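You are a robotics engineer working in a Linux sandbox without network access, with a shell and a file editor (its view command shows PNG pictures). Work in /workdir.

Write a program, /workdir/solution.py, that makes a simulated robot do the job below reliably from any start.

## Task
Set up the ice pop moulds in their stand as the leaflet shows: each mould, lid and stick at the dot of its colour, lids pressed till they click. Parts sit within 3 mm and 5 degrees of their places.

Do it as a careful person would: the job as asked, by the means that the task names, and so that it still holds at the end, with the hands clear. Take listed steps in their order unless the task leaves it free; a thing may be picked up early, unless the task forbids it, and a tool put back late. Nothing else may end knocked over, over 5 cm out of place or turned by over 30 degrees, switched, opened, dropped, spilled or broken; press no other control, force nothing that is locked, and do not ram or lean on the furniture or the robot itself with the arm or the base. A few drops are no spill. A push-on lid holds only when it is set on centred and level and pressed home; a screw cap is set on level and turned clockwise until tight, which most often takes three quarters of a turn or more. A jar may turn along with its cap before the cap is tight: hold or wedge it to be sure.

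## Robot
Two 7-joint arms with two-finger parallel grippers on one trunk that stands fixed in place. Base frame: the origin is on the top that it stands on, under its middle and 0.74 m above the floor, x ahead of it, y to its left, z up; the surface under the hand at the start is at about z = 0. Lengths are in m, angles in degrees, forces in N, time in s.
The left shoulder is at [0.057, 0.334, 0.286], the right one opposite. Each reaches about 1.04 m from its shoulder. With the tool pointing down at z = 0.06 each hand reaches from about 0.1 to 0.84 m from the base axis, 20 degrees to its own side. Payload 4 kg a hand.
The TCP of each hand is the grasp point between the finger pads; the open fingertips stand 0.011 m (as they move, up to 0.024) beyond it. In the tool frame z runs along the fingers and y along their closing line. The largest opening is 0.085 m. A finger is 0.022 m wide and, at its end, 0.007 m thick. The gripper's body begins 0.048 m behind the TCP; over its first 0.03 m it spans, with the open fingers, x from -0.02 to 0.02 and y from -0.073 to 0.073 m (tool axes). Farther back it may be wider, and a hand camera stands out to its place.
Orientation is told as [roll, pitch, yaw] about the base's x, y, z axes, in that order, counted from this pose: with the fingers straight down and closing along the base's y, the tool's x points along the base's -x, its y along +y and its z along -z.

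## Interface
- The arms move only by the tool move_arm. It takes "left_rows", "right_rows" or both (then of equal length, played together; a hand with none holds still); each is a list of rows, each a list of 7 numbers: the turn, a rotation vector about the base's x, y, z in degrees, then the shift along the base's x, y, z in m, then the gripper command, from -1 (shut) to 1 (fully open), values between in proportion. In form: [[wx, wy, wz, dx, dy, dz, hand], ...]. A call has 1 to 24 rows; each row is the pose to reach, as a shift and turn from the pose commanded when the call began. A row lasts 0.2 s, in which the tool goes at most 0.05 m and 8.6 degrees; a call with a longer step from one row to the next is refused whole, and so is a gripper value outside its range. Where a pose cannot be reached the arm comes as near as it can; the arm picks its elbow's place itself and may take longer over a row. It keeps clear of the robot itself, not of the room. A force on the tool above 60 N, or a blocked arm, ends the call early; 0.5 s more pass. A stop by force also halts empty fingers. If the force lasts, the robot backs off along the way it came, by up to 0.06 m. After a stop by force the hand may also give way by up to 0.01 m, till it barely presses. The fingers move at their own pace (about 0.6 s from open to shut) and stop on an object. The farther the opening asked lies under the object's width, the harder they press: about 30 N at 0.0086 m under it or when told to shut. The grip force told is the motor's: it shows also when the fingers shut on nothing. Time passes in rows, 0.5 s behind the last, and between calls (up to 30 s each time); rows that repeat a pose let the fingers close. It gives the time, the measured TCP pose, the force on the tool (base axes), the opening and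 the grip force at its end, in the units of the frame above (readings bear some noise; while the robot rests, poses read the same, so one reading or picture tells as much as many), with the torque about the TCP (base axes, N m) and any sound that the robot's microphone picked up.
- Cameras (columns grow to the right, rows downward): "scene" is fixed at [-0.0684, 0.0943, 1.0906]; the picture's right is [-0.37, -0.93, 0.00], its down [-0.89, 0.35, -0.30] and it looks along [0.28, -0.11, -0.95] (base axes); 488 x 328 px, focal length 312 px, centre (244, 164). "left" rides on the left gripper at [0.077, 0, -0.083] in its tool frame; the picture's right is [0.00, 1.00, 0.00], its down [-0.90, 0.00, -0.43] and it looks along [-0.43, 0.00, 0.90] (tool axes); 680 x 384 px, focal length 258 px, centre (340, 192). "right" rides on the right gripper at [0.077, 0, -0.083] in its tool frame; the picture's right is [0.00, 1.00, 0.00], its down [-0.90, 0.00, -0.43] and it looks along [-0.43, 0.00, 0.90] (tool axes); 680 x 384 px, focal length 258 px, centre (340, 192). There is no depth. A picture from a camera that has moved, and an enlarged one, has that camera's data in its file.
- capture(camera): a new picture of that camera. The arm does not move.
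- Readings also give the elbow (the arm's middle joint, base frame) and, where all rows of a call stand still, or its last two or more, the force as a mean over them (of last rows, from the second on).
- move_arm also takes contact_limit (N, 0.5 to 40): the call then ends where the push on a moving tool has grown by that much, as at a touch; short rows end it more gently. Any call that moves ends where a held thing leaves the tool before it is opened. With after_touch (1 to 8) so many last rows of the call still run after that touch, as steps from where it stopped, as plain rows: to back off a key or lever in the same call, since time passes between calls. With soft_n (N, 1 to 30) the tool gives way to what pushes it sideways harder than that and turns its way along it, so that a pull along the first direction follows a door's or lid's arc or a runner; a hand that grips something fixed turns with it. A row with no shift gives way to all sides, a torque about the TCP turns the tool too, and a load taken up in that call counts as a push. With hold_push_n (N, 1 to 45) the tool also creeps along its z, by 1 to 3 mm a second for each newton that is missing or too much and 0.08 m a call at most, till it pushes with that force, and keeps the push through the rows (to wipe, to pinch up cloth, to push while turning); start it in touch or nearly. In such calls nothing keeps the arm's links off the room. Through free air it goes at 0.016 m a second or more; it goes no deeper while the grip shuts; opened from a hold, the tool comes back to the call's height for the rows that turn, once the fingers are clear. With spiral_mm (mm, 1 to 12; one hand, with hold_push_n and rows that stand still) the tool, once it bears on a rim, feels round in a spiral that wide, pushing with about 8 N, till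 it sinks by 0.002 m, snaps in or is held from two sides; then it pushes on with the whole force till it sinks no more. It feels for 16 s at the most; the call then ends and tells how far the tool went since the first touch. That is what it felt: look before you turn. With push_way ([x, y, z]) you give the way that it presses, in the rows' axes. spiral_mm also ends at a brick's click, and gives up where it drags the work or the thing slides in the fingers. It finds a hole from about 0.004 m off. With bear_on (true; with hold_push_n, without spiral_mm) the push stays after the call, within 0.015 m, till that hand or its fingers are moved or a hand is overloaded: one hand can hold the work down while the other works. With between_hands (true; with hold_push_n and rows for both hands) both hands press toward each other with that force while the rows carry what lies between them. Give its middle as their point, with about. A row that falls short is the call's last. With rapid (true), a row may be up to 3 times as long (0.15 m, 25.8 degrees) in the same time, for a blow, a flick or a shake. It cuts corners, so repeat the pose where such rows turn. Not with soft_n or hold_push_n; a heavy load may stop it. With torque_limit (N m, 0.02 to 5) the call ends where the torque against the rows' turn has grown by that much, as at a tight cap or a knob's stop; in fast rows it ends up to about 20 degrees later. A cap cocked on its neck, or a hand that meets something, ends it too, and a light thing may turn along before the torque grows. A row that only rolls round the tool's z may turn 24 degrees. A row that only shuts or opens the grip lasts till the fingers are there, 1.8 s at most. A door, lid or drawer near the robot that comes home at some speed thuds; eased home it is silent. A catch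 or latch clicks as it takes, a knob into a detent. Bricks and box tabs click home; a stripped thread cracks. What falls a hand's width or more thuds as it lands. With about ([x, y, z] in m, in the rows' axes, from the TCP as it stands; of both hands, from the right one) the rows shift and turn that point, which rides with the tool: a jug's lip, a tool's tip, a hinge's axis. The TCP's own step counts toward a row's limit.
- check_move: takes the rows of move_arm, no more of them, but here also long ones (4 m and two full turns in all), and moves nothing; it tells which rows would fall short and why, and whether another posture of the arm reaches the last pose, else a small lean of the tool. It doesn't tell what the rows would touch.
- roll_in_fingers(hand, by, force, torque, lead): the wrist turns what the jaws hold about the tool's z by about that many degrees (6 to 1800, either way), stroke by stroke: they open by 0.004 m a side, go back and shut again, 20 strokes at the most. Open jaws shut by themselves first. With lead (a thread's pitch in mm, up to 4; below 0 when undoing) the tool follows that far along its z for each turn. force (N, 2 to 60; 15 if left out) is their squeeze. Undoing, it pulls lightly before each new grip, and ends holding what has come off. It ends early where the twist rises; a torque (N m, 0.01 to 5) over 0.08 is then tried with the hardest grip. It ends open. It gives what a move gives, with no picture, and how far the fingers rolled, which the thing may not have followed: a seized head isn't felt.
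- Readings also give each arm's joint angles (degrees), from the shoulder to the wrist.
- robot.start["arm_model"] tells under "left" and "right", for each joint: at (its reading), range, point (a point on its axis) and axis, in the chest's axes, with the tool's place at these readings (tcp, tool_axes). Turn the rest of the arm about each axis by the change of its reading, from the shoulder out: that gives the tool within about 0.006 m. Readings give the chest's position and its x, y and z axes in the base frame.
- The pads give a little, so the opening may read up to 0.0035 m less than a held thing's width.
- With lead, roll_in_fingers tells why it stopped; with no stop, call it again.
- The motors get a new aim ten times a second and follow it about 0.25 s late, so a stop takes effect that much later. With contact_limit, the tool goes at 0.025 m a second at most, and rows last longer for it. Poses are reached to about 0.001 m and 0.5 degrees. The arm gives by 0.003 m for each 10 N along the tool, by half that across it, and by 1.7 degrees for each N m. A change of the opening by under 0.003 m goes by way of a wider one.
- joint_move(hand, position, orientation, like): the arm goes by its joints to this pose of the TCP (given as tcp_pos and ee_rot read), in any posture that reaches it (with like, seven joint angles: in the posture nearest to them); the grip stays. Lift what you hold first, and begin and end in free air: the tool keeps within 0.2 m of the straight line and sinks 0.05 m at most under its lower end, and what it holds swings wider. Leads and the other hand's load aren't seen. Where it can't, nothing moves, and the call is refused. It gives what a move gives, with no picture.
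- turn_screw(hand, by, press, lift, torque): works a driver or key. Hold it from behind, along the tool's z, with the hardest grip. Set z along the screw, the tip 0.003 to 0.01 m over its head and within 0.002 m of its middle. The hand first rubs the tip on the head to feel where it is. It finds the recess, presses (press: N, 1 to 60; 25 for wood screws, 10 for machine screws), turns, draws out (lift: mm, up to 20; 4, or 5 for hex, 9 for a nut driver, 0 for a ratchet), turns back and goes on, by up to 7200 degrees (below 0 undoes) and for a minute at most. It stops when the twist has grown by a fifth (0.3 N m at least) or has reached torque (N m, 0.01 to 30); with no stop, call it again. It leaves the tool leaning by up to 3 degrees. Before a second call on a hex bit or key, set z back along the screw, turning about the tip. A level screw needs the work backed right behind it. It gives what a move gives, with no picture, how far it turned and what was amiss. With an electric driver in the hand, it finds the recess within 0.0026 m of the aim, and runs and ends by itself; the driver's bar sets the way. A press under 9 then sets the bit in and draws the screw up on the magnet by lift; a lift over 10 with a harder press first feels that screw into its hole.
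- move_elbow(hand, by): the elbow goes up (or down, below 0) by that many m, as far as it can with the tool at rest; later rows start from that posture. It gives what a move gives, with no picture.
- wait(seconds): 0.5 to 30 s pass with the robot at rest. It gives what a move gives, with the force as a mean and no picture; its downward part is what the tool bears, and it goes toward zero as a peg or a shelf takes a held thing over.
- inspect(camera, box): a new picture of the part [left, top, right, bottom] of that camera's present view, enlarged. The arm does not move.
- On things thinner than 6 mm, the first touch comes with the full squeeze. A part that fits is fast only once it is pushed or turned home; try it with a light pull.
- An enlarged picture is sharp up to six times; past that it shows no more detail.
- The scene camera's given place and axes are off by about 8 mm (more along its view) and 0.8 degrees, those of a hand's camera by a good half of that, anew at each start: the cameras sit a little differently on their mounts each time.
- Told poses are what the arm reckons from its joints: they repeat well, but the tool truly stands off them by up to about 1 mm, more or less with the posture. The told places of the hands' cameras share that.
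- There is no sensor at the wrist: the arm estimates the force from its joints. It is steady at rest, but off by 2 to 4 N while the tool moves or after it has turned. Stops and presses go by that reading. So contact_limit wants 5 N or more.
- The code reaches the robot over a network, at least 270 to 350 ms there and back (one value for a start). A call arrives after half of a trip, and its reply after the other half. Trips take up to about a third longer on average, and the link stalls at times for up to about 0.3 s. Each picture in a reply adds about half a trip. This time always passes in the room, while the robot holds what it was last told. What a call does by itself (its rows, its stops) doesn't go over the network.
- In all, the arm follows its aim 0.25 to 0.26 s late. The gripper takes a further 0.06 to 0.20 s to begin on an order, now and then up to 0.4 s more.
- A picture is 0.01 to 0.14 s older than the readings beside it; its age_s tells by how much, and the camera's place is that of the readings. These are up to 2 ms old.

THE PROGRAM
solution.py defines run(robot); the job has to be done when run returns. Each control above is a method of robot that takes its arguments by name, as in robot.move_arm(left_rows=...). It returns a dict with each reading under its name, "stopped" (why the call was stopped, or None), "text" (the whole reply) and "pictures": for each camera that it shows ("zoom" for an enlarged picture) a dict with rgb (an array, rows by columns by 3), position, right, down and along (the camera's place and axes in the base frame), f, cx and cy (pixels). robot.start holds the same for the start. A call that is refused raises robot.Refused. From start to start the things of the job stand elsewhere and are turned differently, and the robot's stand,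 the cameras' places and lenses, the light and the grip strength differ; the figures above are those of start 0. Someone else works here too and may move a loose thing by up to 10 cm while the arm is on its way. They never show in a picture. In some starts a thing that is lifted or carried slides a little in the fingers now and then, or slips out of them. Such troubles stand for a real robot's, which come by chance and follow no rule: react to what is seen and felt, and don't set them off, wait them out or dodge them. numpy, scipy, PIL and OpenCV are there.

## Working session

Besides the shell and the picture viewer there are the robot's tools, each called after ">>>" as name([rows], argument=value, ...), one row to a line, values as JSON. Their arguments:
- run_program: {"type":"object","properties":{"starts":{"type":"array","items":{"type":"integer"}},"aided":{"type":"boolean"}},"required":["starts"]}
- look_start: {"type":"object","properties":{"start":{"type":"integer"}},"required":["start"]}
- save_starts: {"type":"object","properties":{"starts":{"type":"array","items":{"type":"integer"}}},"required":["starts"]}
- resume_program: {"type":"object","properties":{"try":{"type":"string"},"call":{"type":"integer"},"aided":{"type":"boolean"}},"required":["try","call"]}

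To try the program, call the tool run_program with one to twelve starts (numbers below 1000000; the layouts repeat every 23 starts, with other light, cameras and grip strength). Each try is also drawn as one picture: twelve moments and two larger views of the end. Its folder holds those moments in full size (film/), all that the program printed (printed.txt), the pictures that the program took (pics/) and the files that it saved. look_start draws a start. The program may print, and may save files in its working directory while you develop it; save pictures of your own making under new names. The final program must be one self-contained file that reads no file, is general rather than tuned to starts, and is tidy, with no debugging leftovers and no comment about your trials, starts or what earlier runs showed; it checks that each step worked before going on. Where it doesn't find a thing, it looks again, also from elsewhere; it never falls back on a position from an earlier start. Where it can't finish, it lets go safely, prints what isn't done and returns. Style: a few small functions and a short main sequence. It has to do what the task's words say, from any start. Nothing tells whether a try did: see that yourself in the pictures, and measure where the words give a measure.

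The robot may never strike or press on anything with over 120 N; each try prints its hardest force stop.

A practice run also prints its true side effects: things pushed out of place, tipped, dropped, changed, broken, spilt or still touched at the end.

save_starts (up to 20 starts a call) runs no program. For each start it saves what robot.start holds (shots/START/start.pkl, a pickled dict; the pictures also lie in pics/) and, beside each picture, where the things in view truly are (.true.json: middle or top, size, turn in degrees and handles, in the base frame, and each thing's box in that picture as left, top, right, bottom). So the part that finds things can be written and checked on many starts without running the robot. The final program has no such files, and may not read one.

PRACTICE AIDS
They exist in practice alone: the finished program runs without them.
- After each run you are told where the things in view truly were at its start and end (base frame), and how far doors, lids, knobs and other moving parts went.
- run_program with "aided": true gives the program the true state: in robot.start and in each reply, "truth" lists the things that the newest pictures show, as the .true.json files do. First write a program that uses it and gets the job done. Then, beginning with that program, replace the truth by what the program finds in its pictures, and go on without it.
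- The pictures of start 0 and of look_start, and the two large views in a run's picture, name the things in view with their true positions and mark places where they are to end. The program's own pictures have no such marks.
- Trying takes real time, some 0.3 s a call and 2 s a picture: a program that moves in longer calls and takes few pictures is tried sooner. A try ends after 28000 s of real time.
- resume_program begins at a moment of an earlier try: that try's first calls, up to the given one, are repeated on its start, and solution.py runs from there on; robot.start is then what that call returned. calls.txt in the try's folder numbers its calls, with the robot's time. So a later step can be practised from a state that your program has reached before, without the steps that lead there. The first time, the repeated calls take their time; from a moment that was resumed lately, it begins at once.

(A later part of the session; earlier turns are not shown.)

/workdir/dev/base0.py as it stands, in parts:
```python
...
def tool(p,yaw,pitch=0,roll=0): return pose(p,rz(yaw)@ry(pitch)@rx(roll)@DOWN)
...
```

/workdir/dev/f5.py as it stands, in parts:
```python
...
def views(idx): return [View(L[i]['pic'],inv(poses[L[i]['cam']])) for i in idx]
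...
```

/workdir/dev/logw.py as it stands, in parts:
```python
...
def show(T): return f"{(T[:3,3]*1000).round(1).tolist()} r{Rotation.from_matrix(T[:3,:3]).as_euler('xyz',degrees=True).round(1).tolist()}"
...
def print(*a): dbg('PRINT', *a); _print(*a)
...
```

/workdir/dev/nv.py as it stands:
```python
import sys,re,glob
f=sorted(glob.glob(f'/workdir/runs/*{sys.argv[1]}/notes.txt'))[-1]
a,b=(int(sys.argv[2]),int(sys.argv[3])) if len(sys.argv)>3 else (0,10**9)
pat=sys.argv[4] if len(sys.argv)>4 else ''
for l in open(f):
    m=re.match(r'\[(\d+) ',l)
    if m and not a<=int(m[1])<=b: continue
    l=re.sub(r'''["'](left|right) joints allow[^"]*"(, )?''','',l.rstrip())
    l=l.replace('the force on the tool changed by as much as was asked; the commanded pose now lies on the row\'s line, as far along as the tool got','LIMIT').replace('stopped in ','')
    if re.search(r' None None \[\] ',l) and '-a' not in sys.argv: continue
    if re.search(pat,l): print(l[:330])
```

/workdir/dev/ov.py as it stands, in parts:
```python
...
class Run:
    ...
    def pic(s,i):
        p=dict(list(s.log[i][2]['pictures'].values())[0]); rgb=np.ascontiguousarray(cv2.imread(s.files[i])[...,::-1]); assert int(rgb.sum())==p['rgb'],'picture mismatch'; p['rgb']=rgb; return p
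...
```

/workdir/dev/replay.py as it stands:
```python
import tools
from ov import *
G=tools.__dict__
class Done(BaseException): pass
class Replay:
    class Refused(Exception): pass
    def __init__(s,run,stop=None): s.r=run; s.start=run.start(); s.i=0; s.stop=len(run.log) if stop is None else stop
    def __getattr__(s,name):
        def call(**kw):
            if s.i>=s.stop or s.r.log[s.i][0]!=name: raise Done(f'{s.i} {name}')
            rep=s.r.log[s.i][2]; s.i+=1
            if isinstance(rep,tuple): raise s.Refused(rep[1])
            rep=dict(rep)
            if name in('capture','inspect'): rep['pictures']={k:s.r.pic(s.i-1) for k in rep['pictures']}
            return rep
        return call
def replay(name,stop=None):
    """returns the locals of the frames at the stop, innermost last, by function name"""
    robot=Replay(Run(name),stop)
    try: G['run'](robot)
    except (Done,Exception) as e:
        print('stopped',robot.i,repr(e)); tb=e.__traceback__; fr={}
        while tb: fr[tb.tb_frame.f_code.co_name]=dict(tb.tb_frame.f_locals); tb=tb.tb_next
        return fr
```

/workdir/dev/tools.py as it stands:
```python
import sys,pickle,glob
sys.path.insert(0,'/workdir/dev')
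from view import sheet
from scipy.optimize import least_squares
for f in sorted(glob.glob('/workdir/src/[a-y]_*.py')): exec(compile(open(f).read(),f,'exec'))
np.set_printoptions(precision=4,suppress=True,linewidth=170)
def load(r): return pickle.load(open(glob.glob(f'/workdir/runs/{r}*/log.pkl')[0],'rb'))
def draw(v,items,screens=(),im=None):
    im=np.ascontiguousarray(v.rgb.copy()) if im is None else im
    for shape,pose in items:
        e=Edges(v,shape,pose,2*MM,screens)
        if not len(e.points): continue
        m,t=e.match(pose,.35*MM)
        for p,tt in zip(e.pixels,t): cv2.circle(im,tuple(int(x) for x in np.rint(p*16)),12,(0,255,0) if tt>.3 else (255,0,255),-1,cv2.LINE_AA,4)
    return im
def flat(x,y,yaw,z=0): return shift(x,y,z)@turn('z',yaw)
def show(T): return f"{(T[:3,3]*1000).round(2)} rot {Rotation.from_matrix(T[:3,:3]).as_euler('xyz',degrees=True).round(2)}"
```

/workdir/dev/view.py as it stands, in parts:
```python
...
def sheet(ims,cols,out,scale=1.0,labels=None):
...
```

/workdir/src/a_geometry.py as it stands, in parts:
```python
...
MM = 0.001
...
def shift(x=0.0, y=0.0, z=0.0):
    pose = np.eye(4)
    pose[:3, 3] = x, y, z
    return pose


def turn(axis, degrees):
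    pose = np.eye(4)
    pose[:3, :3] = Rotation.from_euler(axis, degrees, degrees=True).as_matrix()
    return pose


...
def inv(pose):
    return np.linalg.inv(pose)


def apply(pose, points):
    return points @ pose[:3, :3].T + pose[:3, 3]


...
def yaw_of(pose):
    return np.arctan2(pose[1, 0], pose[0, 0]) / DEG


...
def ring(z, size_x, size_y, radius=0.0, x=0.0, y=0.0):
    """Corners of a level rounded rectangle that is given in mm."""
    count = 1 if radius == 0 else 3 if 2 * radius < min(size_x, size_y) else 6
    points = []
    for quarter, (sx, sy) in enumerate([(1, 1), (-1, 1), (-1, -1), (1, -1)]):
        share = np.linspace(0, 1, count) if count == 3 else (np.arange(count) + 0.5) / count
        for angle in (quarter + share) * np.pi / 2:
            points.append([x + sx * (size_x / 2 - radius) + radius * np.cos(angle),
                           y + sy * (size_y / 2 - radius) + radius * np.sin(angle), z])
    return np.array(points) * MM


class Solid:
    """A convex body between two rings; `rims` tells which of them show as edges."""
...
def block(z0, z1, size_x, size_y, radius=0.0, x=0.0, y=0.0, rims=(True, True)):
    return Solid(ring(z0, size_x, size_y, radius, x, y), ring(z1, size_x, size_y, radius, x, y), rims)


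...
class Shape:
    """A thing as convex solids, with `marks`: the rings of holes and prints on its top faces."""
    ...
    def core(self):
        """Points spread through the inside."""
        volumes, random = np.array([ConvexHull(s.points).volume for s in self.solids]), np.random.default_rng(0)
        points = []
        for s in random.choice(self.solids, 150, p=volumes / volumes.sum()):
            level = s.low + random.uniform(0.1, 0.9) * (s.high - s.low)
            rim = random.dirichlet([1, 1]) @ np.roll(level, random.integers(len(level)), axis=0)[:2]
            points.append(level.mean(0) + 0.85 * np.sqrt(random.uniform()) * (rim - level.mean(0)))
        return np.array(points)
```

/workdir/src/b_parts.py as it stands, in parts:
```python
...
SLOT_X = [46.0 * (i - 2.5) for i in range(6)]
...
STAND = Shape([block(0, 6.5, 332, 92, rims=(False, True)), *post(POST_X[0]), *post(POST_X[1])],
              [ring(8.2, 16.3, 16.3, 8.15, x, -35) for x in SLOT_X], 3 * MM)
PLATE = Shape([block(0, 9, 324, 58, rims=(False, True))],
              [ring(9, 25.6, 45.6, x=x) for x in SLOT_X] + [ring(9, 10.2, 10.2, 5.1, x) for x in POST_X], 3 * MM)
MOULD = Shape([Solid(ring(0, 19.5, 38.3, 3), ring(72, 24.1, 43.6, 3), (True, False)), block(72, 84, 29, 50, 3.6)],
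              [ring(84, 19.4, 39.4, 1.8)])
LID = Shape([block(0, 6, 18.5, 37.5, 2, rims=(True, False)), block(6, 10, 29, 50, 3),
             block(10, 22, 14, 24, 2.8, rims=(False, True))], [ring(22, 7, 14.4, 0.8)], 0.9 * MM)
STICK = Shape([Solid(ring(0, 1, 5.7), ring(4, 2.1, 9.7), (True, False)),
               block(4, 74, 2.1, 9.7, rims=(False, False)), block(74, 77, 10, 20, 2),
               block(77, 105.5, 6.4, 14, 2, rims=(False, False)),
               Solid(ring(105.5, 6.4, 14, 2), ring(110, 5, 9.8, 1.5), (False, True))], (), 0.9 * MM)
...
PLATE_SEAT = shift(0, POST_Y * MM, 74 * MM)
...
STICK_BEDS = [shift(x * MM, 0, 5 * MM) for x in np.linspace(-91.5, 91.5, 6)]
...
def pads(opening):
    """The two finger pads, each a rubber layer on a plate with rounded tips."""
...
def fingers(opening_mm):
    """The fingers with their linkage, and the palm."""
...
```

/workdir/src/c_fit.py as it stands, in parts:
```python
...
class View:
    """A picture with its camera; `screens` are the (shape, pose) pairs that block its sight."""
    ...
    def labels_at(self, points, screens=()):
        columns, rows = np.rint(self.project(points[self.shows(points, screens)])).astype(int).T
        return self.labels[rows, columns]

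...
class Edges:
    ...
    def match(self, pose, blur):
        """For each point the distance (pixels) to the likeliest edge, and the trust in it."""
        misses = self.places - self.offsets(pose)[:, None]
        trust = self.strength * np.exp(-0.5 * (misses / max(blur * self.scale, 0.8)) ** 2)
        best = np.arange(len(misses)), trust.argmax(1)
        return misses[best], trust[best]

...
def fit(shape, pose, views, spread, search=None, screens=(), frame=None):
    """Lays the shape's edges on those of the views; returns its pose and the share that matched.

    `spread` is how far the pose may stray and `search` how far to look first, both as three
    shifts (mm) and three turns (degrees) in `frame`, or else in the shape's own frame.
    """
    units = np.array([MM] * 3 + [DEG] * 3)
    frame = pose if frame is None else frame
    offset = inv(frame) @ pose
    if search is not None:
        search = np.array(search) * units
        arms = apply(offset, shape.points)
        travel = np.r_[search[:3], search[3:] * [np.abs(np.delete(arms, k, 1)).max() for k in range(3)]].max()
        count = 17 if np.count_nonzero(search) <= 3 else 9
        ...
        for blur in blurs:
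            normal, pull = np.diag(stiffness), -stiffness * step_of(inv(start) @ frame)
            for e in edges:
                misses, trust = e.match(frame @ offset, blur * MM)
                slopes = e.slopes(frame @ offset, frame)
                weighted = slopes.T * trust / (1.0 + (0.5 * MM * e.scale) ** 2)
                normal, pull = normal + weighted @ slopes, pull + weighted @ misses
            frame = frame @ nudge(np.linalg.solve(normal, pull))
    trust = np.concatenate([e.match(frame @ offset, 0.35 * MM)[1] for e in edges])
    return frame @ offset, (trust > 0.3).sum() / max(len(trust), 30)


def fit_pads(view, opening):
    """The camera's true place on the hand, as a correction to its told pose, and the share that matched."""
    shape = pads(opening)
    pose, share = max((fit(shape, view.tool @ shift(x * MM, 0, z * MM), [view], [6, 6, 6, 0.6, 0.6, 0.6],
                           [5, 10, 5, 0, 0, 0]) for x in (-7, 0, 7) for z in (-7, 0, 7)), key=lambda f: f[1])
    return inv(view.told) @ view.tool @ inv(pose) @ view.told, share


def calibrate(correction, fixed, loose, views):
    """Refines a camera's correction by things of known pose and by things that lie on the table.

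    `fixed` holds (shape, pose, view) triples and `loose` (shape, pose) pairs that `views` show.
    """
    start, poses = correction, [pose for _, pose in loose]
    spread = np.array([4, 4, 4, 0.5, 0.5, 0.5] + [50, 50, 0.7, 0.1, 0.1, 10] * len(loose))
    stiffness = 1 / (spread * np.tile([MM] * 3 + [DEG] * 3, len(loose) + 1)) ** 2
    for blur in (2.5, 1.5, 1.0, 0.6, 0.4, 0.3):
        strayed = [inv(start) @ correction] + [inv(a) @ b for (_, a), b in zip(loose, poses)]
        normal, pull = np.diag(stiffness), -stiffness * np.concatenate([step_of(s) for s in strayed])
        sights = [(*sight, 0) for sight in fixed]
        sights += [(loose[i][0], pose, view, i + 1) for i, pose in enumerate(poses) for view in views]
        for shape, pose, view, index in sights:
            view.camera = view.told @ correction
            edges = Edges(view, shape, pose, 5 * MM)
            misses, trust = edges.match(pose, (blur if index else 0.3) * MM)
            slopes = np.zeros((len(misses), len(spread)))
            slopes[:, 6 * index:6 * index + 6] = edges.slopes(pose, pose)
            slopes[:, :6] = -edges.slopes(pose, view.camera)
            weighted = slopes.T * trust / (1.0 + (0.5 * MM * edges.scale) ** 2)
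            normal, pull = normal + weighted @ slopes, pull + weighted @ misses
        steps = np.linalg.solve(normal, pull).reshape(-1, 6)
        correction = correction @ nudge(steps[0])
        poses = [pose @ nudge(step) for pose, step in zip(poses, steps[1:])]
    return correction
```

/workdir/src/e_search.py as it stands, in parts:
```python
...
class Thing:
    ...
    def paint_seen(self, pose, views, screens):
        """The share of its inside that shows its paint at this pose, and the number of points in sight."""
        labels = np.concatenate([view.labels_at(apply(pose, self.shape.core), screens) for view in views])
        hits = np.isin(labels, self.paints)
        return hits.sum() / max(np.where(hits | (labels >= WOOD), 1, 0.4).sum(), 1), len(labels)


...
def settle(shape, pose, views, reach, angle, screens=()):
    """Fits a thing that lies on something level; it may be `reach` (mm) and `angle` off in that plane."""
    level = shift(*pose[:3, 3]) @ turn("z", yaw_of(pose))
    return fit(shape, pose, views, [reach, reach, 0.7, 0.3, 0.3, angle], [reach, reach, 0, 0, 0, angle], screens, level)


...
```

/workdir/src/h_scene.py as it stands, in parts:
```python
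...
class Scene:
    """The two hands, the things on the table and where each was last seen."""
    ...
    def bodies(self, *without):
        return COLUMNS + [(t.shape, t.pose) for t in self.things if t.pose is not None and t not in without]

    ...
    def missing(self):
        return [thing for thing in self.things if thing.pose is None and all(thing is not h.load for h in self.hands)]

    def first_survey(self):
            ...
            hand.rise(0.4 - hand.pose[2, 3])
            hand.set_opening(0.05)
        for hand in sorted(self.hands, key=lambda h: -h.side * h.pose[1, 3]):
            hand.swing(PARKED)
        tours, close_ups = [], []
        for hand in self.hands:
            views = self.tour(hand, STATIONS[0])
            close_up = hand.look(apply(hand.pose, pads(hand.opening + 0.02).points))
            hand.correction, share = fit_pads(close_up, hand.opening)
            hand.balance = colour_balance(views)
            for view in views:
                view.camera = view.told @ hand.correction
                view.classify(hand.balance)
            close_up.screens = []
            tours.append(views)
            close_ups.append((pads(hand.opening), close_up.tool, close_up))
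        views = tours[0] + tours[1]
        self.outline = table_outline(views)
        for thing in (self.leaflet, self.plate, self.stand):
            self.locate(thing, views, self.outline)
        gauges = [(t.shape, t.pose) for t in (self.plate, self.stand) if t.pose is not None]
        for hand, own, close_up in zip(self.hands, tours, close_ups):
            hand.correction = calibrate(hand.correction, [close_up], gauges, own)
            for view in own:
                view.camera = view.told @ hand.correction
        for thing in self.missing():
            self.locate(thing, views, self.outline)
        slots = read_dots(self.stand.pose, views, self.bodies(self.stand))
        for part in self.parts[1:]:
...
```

View /workdir/dev/a.png

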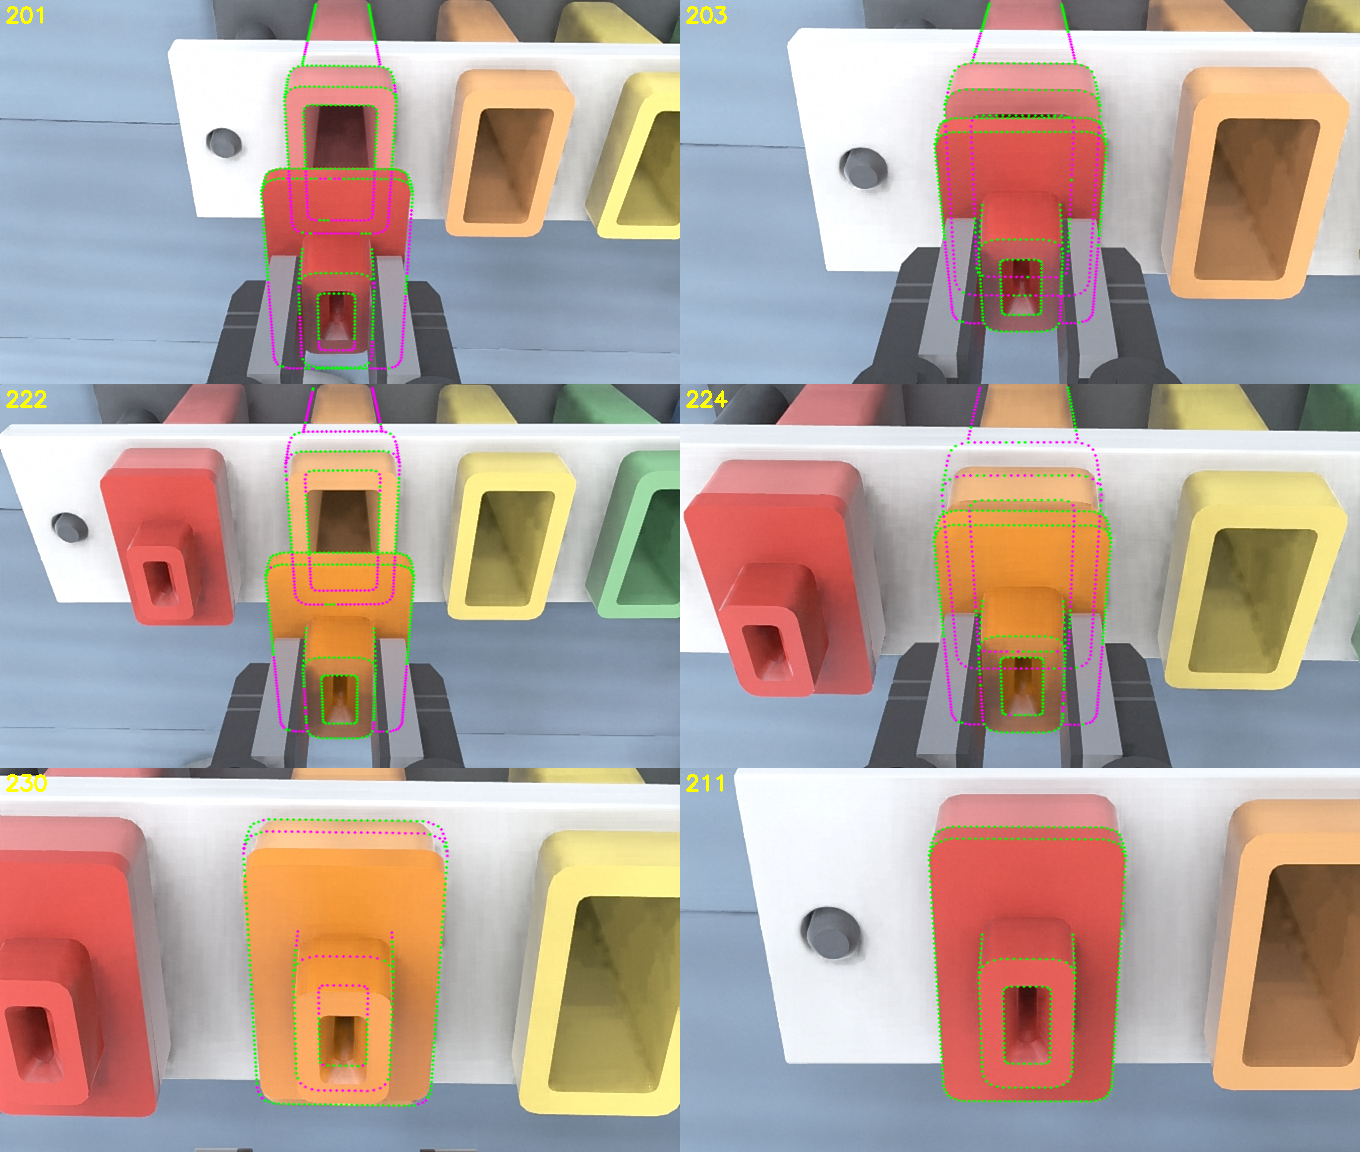

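```bash
cd /workdir/dev && cat > r2.py <<'E'
from ov import *
r=Run(sys.argv[1]); names=sys.argv[2].split(',')
for m,name,pose,share,cam in r.d['fits']:
    if name in names and m>25: print(m,name,f'{share:.2f}',show(pose))
E
python3 r2.py 012_start17 RACK,STAND; python3 r2.py 012_start17 MOULD | tail -6; python3 nv.py 012_start17 0 26 'pads|calib' ; python3 ov.py 012_start17 "[200,221]" 2 1.0; python3 - <<'E'
import pickle,numpy as np
for s in (0,17):
    d=pickle.load(open(f'/workdir/runs/012_start{s}/log.pkl','rb'))
    for h in('left','right'):
        e=np.array([l[2][h+'_elbow'] for l in d['log'] if isinstance(l[2],dict) and h+'_elbow' in l[2]]); print(s,h,e.min(0),e.max(0))
E
```

```text
37 STAND 0.78 [ 270.46 -135.57   -1.6 ] rot [  0.31   0.06 -88.66]
58 RACK 0.93 [ 269.1  -136.33   -1.36] rot [ -0.66  -0.39 -88.83]
80 RACK 0.86 [ 269.83 -135.9    -0.39] rot [ -0.08  -0.28 -88.72]
102 RACK 0.83 [ 270.11 -136.03    0.46] rot [  0.1   -0.24 -88.71]
130 RACK 0.82 [ 270.89 -134.6    -0.84] rot [  0.26   0.18 -88.63]
150 RACK 0.78 [ 270.94 -135.02   -0.79] rot [  0.3   -0.04 -88.59]
176 RACK 0.79 [ 270.69 -135.58   -0.74] rot [  0.32  -0.09 -88.47]
199 RACK 0.73 [ 273.92 -133.73   -1.21] rot [  0.5   -0.18 -88.71]
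221 RACK 0.78 [ 274.15 -133.78   -1.58] rot [  0.57  -0.17 -88.7 ]
188 MOULD 1.00 [ 277.19 -249.61    9.8 ] rot [  0.22   0.13 -88.71]
201 MOULD 0.98 [272.16 -18.3    9.51] rot [  0.61  -0.09 -88.54]
203 MOULD 0.98 [272.38 -18.26   9.55] rot [  0.66  -0.07 -88.62]
205 MOULD 0.97 [272.37 -18.26   9.51] rot [  0.74  -0.07 -88.64]
222 MOULD 0.66 [278.33 -64.39   9.53] rot [  0.54   0.14 -88.28]
224 MOULD 0.69 [278.09 -63.69   9.81] rot [  0.41   0.62 -88.15]
[15 t41] fit_pads [-1.3, -0.1, 8.5] r[-0.2, -0.1, 0.0] 0.98
[25 t65] fit_pads [0.8, 0.9, 4.4] r[0.1, -0.1, -0.1] 0.73
[25 t65] calibrate [-1.1, -0.7, 8.7] r[-0.6, -0.2, 0.1]
[25 t65] calibrate [0.6, 2.0, 2.9] r[0.6, 0.0, -0.2]
0 left [-0.0941 -0.0221  0.377 ] [0.3679 0.5241 0.707 ]
0 right [-0.0941 -0.618   0.486 ] [ 0.3841 -0.0479  0.7062]
17 left [-0.0939 -0.0261  0.4289] [0.289  0.3551 0.7059]
17 right [-0.0952 -0.5491  0.4951] [ 0.3461 -0.038   0.706 ]
```

View /workdir/dev/a.png

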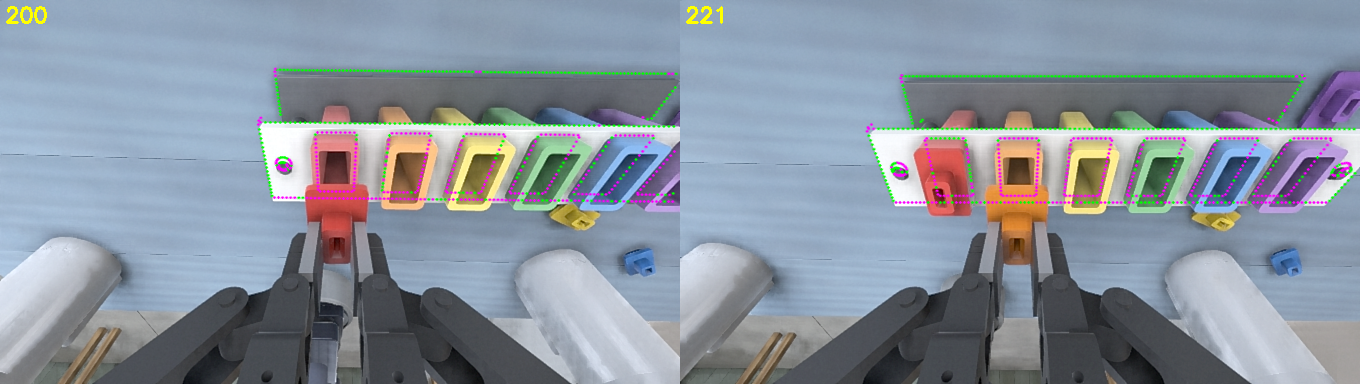

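```bash
cd /workdir/dev && cat > r3.py <<'E'
from ov import *
ims=[]
for name in sys.argv[1:]:
  r=Run(name)
  for i in [i for i,l in enumerate(r.log[:27]) if l[0]=='inspect']:
    v=View(r.pic(i)); h=r.log[i][1]['camera']; op=[l[2][h+'_opening'] for l in r.log[:i] if h+'_opening' in l[2]][-1]
    c,share=fit_pads(v,op); print(name,h,op,show(c),share); v.camera=v.told@c
    ims.append(draw(v,[(pads(op),v.tool)],im=np.ascontiguousarray((255*(v.rgb/255.)**.6).astype(np.uint8))))
sheet(ims,2,'a.png',1.0)
E
python3 r3.py 012_start17 012_start0
```

```text
012_start17 left 0.0504 [-1.26 -0.17  8.43] rot [-0.27 -0.09  0.02] 0.919431279620853
012_start17 right 0.0504 [1.47 0.97 0.72] rot [ 0.27 -0.05 -0.15] 0.8909952606635071
012_start0 left 0.0504 [-3.27  2.27 -3.01] rot [ 0.5  -0.02  0.17] 0.9028436018957346
012_start0 right 0.0501 [-1.4  -1.27  4.1 ] rot [0.29 0.3  0.32] 0.9023255813953488
```

View /workdir/dev/a.png

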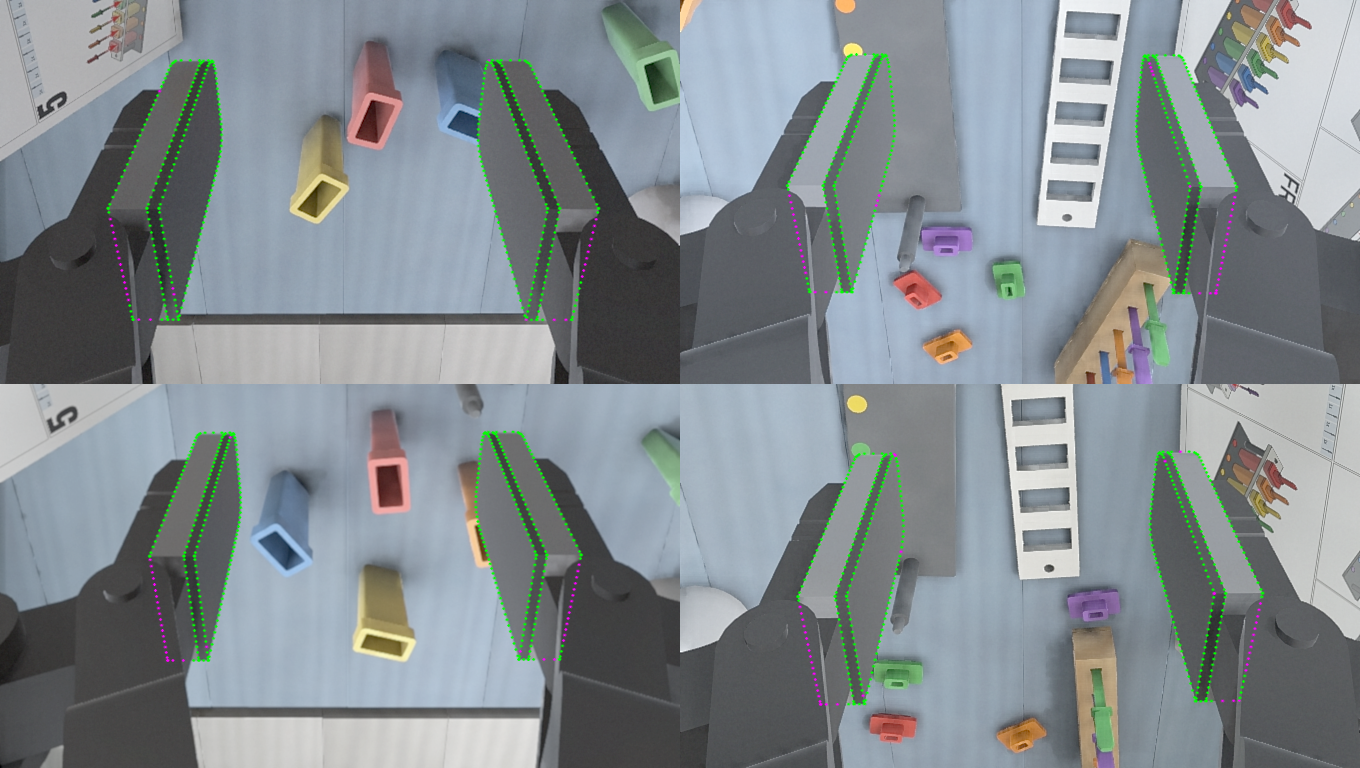

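```bash
cd /workdir && cp -r src dev/src_v1 && python3 - <<'E'
def sub(p,a,b):
    s=open(p).read(); assert s.count(a)==1,(p,a,s.count(a)); open(p,'w').write(s.replace(a,b))
sub('src/c_fit.py','''    trust = np.concatenate([e.match(frame @ offset, 0.35 * MM)[1] for e in edges])
    return frame @ offset, (trust > 0.3).sum() / max(len(trust), 30)
''','''    matched = np.concatenate([e.match(frame @ offset, 0.35 * MM)[1] for e in edges]) > 0.3
    weights = (np.vstack([e.normals for e in edges]) @ ring(0, 2000, 2000, 1000)[:12, :2].T) ** 2
    return frame @ offset, (matched @ weights / np.maximum(weights.sum(0), 10)).min()


def best_fit(fits):
    """The first of the (pose, share) pairs that leaves no doubt, or else the best of them."""
    best = None, -1.0
    for candidate in fits:
        best = max(best, candidate, key=lambda entry: entry[1])
        if best[1] > 0.9:
            break
    return best
''')
sub('src/c_fit.py','''    """Lays the shape's edges on those of the views; returns its pose and the share that matched.
''','''    """Lays the shape's edges on those of the views.

    Returns its pose and the share of its edges that matched, among those of the direction that matched worst.''')
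sub('src/c_fit.py','''
    `spread` is how far the pose may stray and `search` how far to look first, both as three
    shifts (mm) and three turns (degrees) in `frame`, or else in the shape's own frame.''','''
    `spread` is how far the pose may stray and `search` how far to look first, both as three
    shifts (mm) and three turns (degrees) in `frame`, or else in the shape's own frame.''')
sub('src/a_geometry.py','''        return np.array(points)
''' if False else '''            points.append(level.mean(0) + 0.85 * np.sqrt(random.uniform()) * (rim - level.mean(0)))
        return np.array(points)
''','''            points.append(level.mean(0) + 0.85 * np.sqrt(random.uniform()) * (rim - level.mean(0)))
        return np.array(points)


def joined(bodies):
    """One shape made of (shape, pose) pairs."""
    return Shape([Solid(apply(pose, s.low), apply(pose, s.high), s.rims) for shape, pose in bodies for s in shape.solids],
                 [apply(pose, mark) for shape, pose in bodies for mark in shape.marks], 3 * MM)
''')
E
cat > dev/r4.py <<'E'
from ov import *
import time
# rack fits with the assembly model, with and without the plate's lower rim
for name in ('012_start17','012_start0'):
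  r=Run(name); fits=r.d['fits']; true=flat(.271,-.135,-88.7) if '17' in name else flat(.278,-.103,-92.8)
  n=0
  for m,nm,pose,share,cam in fits:
    if nm!='RACK': continue
    v=View(r.pic(m-1)); v.camera=cam; h=r.log[m-1][1]['camera']; op=[l[2][h+'_opening'] for l in r.log[:m] if h+'_opening' in l[2]][-1]
    nxt=[f for f in fits if f[0]>m][0]; v2=View(r.pic(nxt[0]-1))
    v.screens=[(fingers(round(op*1000)),v.tool),(globals()[nxt[1]],v.tool@inv(v2.tool)@nxt[2])]
    out=[]
    for rim in (False,True):
      P=Shape([block(0,9,324,58,rims=(rim,True))],PLATE.marks,3*MM)
      seq=[(S,shift(x*MM,.004,z)) for S,z in ((MOULD,.011),(LID,.089),(STICK,.037)) for x in SLOT_X][:n]
      sh=joined([(STAND,np.eye(4)),(P,PLATE_SEAT)]+seq); t=time.time()
      p,s=settle(sh,true@shift(.003,-.004)@turn('z',1),[v],8,3); d=inv(true)@p; out.append(f'{(d[:3,3]*1000).round(1)} {yaw_of(d):.1f} {s:.2f} {time.time()-t:.1f}s')
    print(name,m,n,' | '.join(out)); n+=1
E
cd dev && python3 r4.py
```

```text
012_start17 58 0 [ 1.2 -2.  -0.9] -0.1 0.92 0.1s | [ 1.2 -2.  -0.9] -0.1 0.92 0.1s
012_start17 80 1 [ 0.8 -1.1  0.1] -0.0 0.86 0.1s | [ 0.8 -1.1  0.1] -0.0 0.86 0.1s
012_start17 102 2 [ 1.  -0.9  0.5] -0.0 0.76 0.1s | [ 1.  -0.9  0.5] -0.0 0.76 0.1s
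012_start17 130 3 [-0.1 -0.2 -1.2] 0.0 0.80 0.1s | [-0.1 -0.2 -1.2] 0.0 0.80 0.1s
012_start17 150 4 [ 0.2 -0.2 -1.7] 0.2 0.81 0.1s | [ 0.2 -0.2 -1.7] 0.2 0.81 0.1s
012_start17 176 5 [ 0.3 -0.3 -0.6] 0.2 0.79 0.1s | [ 0.3 -0.3 -0.6] 0.2 0.79 0.1s
012_start17 199 6 [-1.6 -1.  -1.6] -0.0 0.88 0.2s | [-1.6 -1.  -1.6] -0.0 0.90 0.3s
012_start17 221 7 [-1.5 -1.8 -1.8] -0.0 0.81 0.3s | [-1.4 -1.9 -1.8] -0.0 0.79 0.2s
012_start0 86 0 [-1.2  1.1  0.7] -0.1 0.77 0.1s | [-1.2  1.1  0.7] -0.1 0.77 0.1s
012_start0 105 1 [-1.1  1.5  0.6] -0.1 0.75 0.1s | [-1.1  1.5  0.6] -0.1 0.75 0.1s
012_start0 124 2 [-0.8  1.3  0.5] -0.1 0.72 0.1s | [-0.8  1.3  0.5] -0.1 0.72 0.1s
012_start0 148 3 [-1.1  1.5  2. ] 0.0 0.73 0.1s | [-1.1  1.5  2. ] 0.0 0.73 0.1s
012_start0 169 4 [-0.9  1.8  2. ] 0.2 0.78 0.1s | [-0.9  1.8  2. ] 0.2 0.78 0.1s
012_start0 191 5 [-0.5  1.4  1.2] 0.2 0.83 0.1s | [-0.5  1.4  1.2] 0.2 0.83 0.1s
012_start0 212 6 [0.2 2.6 2. ] 0.1 0.87 0.2s | [0.2 2.5 1.9] 0.1 0.88 0.2s
012_start0 234 7 [1.4 1.5 0.9] 0.1 0.57 0.2s | [1.4 1.5 0.9] 0.1 0.57 0.2s
012_start0 255 8 [-0.3  1.   0.7] -0.1 0.75 0.2s | [-0.3  1.1  0.7] -0.1 0.78 0.2s
012_start0 275 9 [-0.9 -0.1  0.7] 0.2 0.77 0.2s | [-0.9 -0.1  0.7] 0.2 0.77 0.2s
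012_start0 307 10 [0.6 1.5 1.4] 0.0 0.81 0.3s | [0.5 1.4 1.4] -0.1 0.81 0.3s
012_start0 330 11 [-0.8  1.6  1.2] 0.2 0.85 0.2s | [-0.8  1.6  1.2] 0.2 0.85 0.2s
012_start0 350 12 [0.  1.9 2.3] -0.1 0.77 0.4s | [-0.1  2.1  2.4] -0.1 0.78 0.4s
012_start0 369 13 [0.1 2.5 2.5] -0.1 0.77 0.4s | [0.  2.6 2.6] -0.1 0.77 0.5s
012_start0 395 14 [0.2 0.4 2.5] 0.2 0.79 0.4s | [0.1 1.  2.6] 0.1 0.80 0.4s
012_start0 422 15 [0.1 1.4 2.4] -0.0 0.76 0.5s | [0.1 1.4 2.4] -0.0 0.78 0.5s
012_start0 446 16 [0.1 0.6 1.7] -0.1 0.75 0.5s | [0.1 0.7 1.8] -0.1 0.75 0.5s
012_start0 468 17 [0.4 0.4 1.9] -0.1 0.75 0.5s | [0.4 0.6 1.9] -0.1 0.76 0.6s
```

```bash
cd /workdir && python3 - <<'E'
def sub(p,a,b):
    s=open(p).read(); assert s.count(a)==1,(p,a,s.count(a)); open(p,'w').write(s.replace(a,b))
sub('src/h_scene.py','''            hand.correction, share = fit_pads(close_up, hand.opening)
''','''            close_up.screens = []
            hand.correction, share = fit_pads(close_up, hand.opening)
''')
sub('src/h_scene.py','''            close_up.screens = []
            tours''','''            tours''')
sub('src/h_scene.py','''gauges = [(t.shape, t.pose) for''','''gauges = [(t.shape, shift(*t.pose[:2, 3]) @ turn("z", yaw_of(t.pose))) for''')
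sub('src/c_fit.py','[50, 50, 0.7, 0.1, 0.1, 10]','[50, 50, 0.3, 0.1, 0.1, 10]')
E
cat > dev/r5.py <<'E'
from replay import *
for name,truth in (('012_start17',dict(stand=(271,-135),plate=(435,-156),m=[(357,137),(138,-22),(401,217),(149,99),(281,142),(203,196)],l=[(269,-411),(297,-502)])),('012_start0',dict(stand=(278,-103),plate=(396,-109),m=[(348,111),(267,164),(348,281),(101,127),(433,174),(195,234)],l=[(235,-488),(378,-505)]))):
    fr=replay(name,25); sc=fr['run']['scene']
    for h in sc.hands: print(h.name,show(h.correction))
    T=[truth['stand'],truth['plate']]+truth['m']+truth['l']
    print([ (t.pose[:3,3]*1000-[*x,0]).round(1).tolist() for t,x in zip([sc.stand]+sc.parts,T)]); print([t.name for t in sc.missing()])
E
cd dev && python3 r5.py
```

```text
stopped 25 Done('25 move_arm')
left [-1.14 -0.72  8.67] rot [-0.58 -0.14  0.05]
right [1.45 1.12 0.68] rot [ 0.36 -0.06 -0.2 ]
[[0.6, 0.2, 0.9], [-0.4, -0.0, 0.9], [1.1, 0.3, 1.1], [0.3, 0.1, 0.8], [0.3, -0.6, 1.3], [-0.2, 0.4, 0.9], [-0.1, -0.1, 1.8], [0.5, -0.7, 1.8], [0.5, 0.9, 0.7], [-0.5, 0.2, 0.7]]
[]
stopped 25 Done('25 move_arm')
left [-3.03  2.35 -3.03] rot [ 0.54 -0.11  0.29]
right [-1.38 -1.17  4.08] rot [0.34 0.31 0.36]
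[[1.4, 0.7, 0.1], [1.4, -0.1, 0.3], [1.7, 0.5, 0.3], [1.0, 1.6, -0.3], [0.8, 2.1, -1.1], [0.3, 1.4, -0.8], [0.7, 1.7, -0.4], [-0.2, 1.7, -1.3], [1.1, 0.1, -0.6], [1.1, 0.6, 0.7]]
['yellow stick']
```

```bash
cd /workdir/dev && cat > r6.py <<'E'
from replay import *
keep={}
old=Scene.locate
def loc(s,t,views,o): keep['v']=views; return old(s,t,views,o)
Scene.locate=loc
for name in sys.argv[1:]:
  fr=replay(name,25); sc=fr['run']['scene']; views=keep['v']
  for t in sc.parts[13:]:
    scr=sc.bodies(t); g=max([sc.block.pose@b for b in STICK_BEDS],key=lambda g:t.paint_seen(g,views,scr)[0])
    p,s=settle(STICK,g,views,7,14,scr); L=np.concatenate([v.labels_at(apply(p,STICK.core),scr) for v in views])
    print(t.name,np.round(t.paint_seen(g,views,scr),2),f'{s:.2f}',np.round(t.paint_seen(p,views,scr),2),show(inv(g)@p),np.bincount(L,minlength=12))
  for t in sc.things[:16]:
    scr=sc.bodies(t); p,s=settle(t.shape,t.pose,views,2,2,scr); print(t.name,f'{s:.2f} {t.paint_seen(p,views,scr)[0]:.2f}',end='; ')
E
python3 r6.py 012_start0 012_start17
```

```text
stopped 25 Done('25 move_arm')
red stick [  0.64 174.  ] 0.70 [  0.63 188.  ] [-2.65 -0.21  0.34] rot [-0.2  -0.2   7.14] [112   5   0   0   7   3   0   0   0  45  13   3]
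orange stick [  0.95 365.  ] 0.78 [  0.96 383.  ] [-0.98  0.1   1.66] rot [ 0.19 -0.31  2.72] [ 19 355   2   0   0   1   0   0   0   0   0   6]
yellow stick [ 0.95 99.  ] 0.57 [ 0.97 96.  ] [ 0.29  0.14 -0.2 ] rot [ 0.07  0.11 -2.86] [ 0  0 93  0  0  0  0  0  0  1  2  0]
green stick [  0.97 520.  ] 0.82 [  0.97 528.  ] [-0.12  0.02  1.33] rot [-0.13 -0.46  4.36] [  0   0  10 508   0   0   0   0   0   0   0  10]
blue stick [  0.86 331.  ] 0.75 [  0.91 333.  ] [-1.24 -0.06  0.91] rot [-0.06 -0.3   3.97] [  2   6   0   0 293   9   0   0   0   1   1  21]
purple stick [  0.95 379.  ] 0.82 [  0.95 398.  ] [-0.34  0.03  1.38] rot [-0.06 -0.4   1.33] [  1   0   2   0   0 376   0   0   1   2   7   9]
leaflet 0.91 0.78; plate 1.00 0.47; stand 0.73 0.95; block 0.92 0.92; red mould 0.91 0.90; orange mould 0.87 0.97; yellow mould 0.87 0.93; green mould 0.83 0.97; blue mould 0.86 0.90; purple mould 0.82 1.00; red lid 0.91 1.00; orange lid 0.85 1.00; yellow lid 0.87 1.00; green lid 0.87 1.00; blue lid 0.91 1.00; purple lid 0.82 1.00; stopped 25 Done('25 move_arm')
red stick [  0.93 337.  ] 0.77 [  0.96 331.  ] [2.28 0.18 0.09] rot [0.26 0.28 3.16] [309  17   0   0   0   0   0   0   0   0   0   5]
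orange stick [  0.98 520.  ] 0.82 [  1. 520.] [ 1.16 -0.04  0.66] rot [0.13 0.31 0.68] [  2 517   0   0   0   0   0   0   0   0   0   1]
yellow stick [  0.98 307.  ] 0.91 [  0.96 307.  ] [-1.12 -0.98  0.74] rot [-0.37 -0.23  5.13] [  0  16 285   0   0   0   2   0   1   0   0   3]
green stick [  0.96 364.  ] 0.89 [  0.97 376.  ] [-0.07 -0.11  0.03] rot [ 0.26  0.55 -1.3 ] [  0   0  17 353   0   0   0   0   0   0   0   6]
blue stick [  0.92 507.  ] 0.79 [  0.94 502.  ] [1.7  0.   0.56] rot [0.2  0.3  0.29] [  0   0   0   0 473   1   0   0   0  11   5  12]
purple stick [  0.94 520.  ] 0.81 [  0.94 520.  ] [ 0.62  0.09 -0.01] rot [ 0.12  0.5  -2.45] [ 11   0   0   0   0 485   0   0   0   0   0  24]
leaflet 0.93 0.75; plate 0.99 0.46; stand 0.79 0.95; block 0.94 0.96; red mould 0.87 0.85; orange mould 0.90 0.96; yellow mould 0.90 0.88; green mould 0.86 0.99; blue mould 0.84 0.97; purple mould 0.84 0.96; red lid 0.89 1.00; orange lid 0.90 1.00; yellow lid 0.83 1.00; green lid 0.91 1.00; blue lid 0.88 1.00; purple lid 0.83 1.00; 
```

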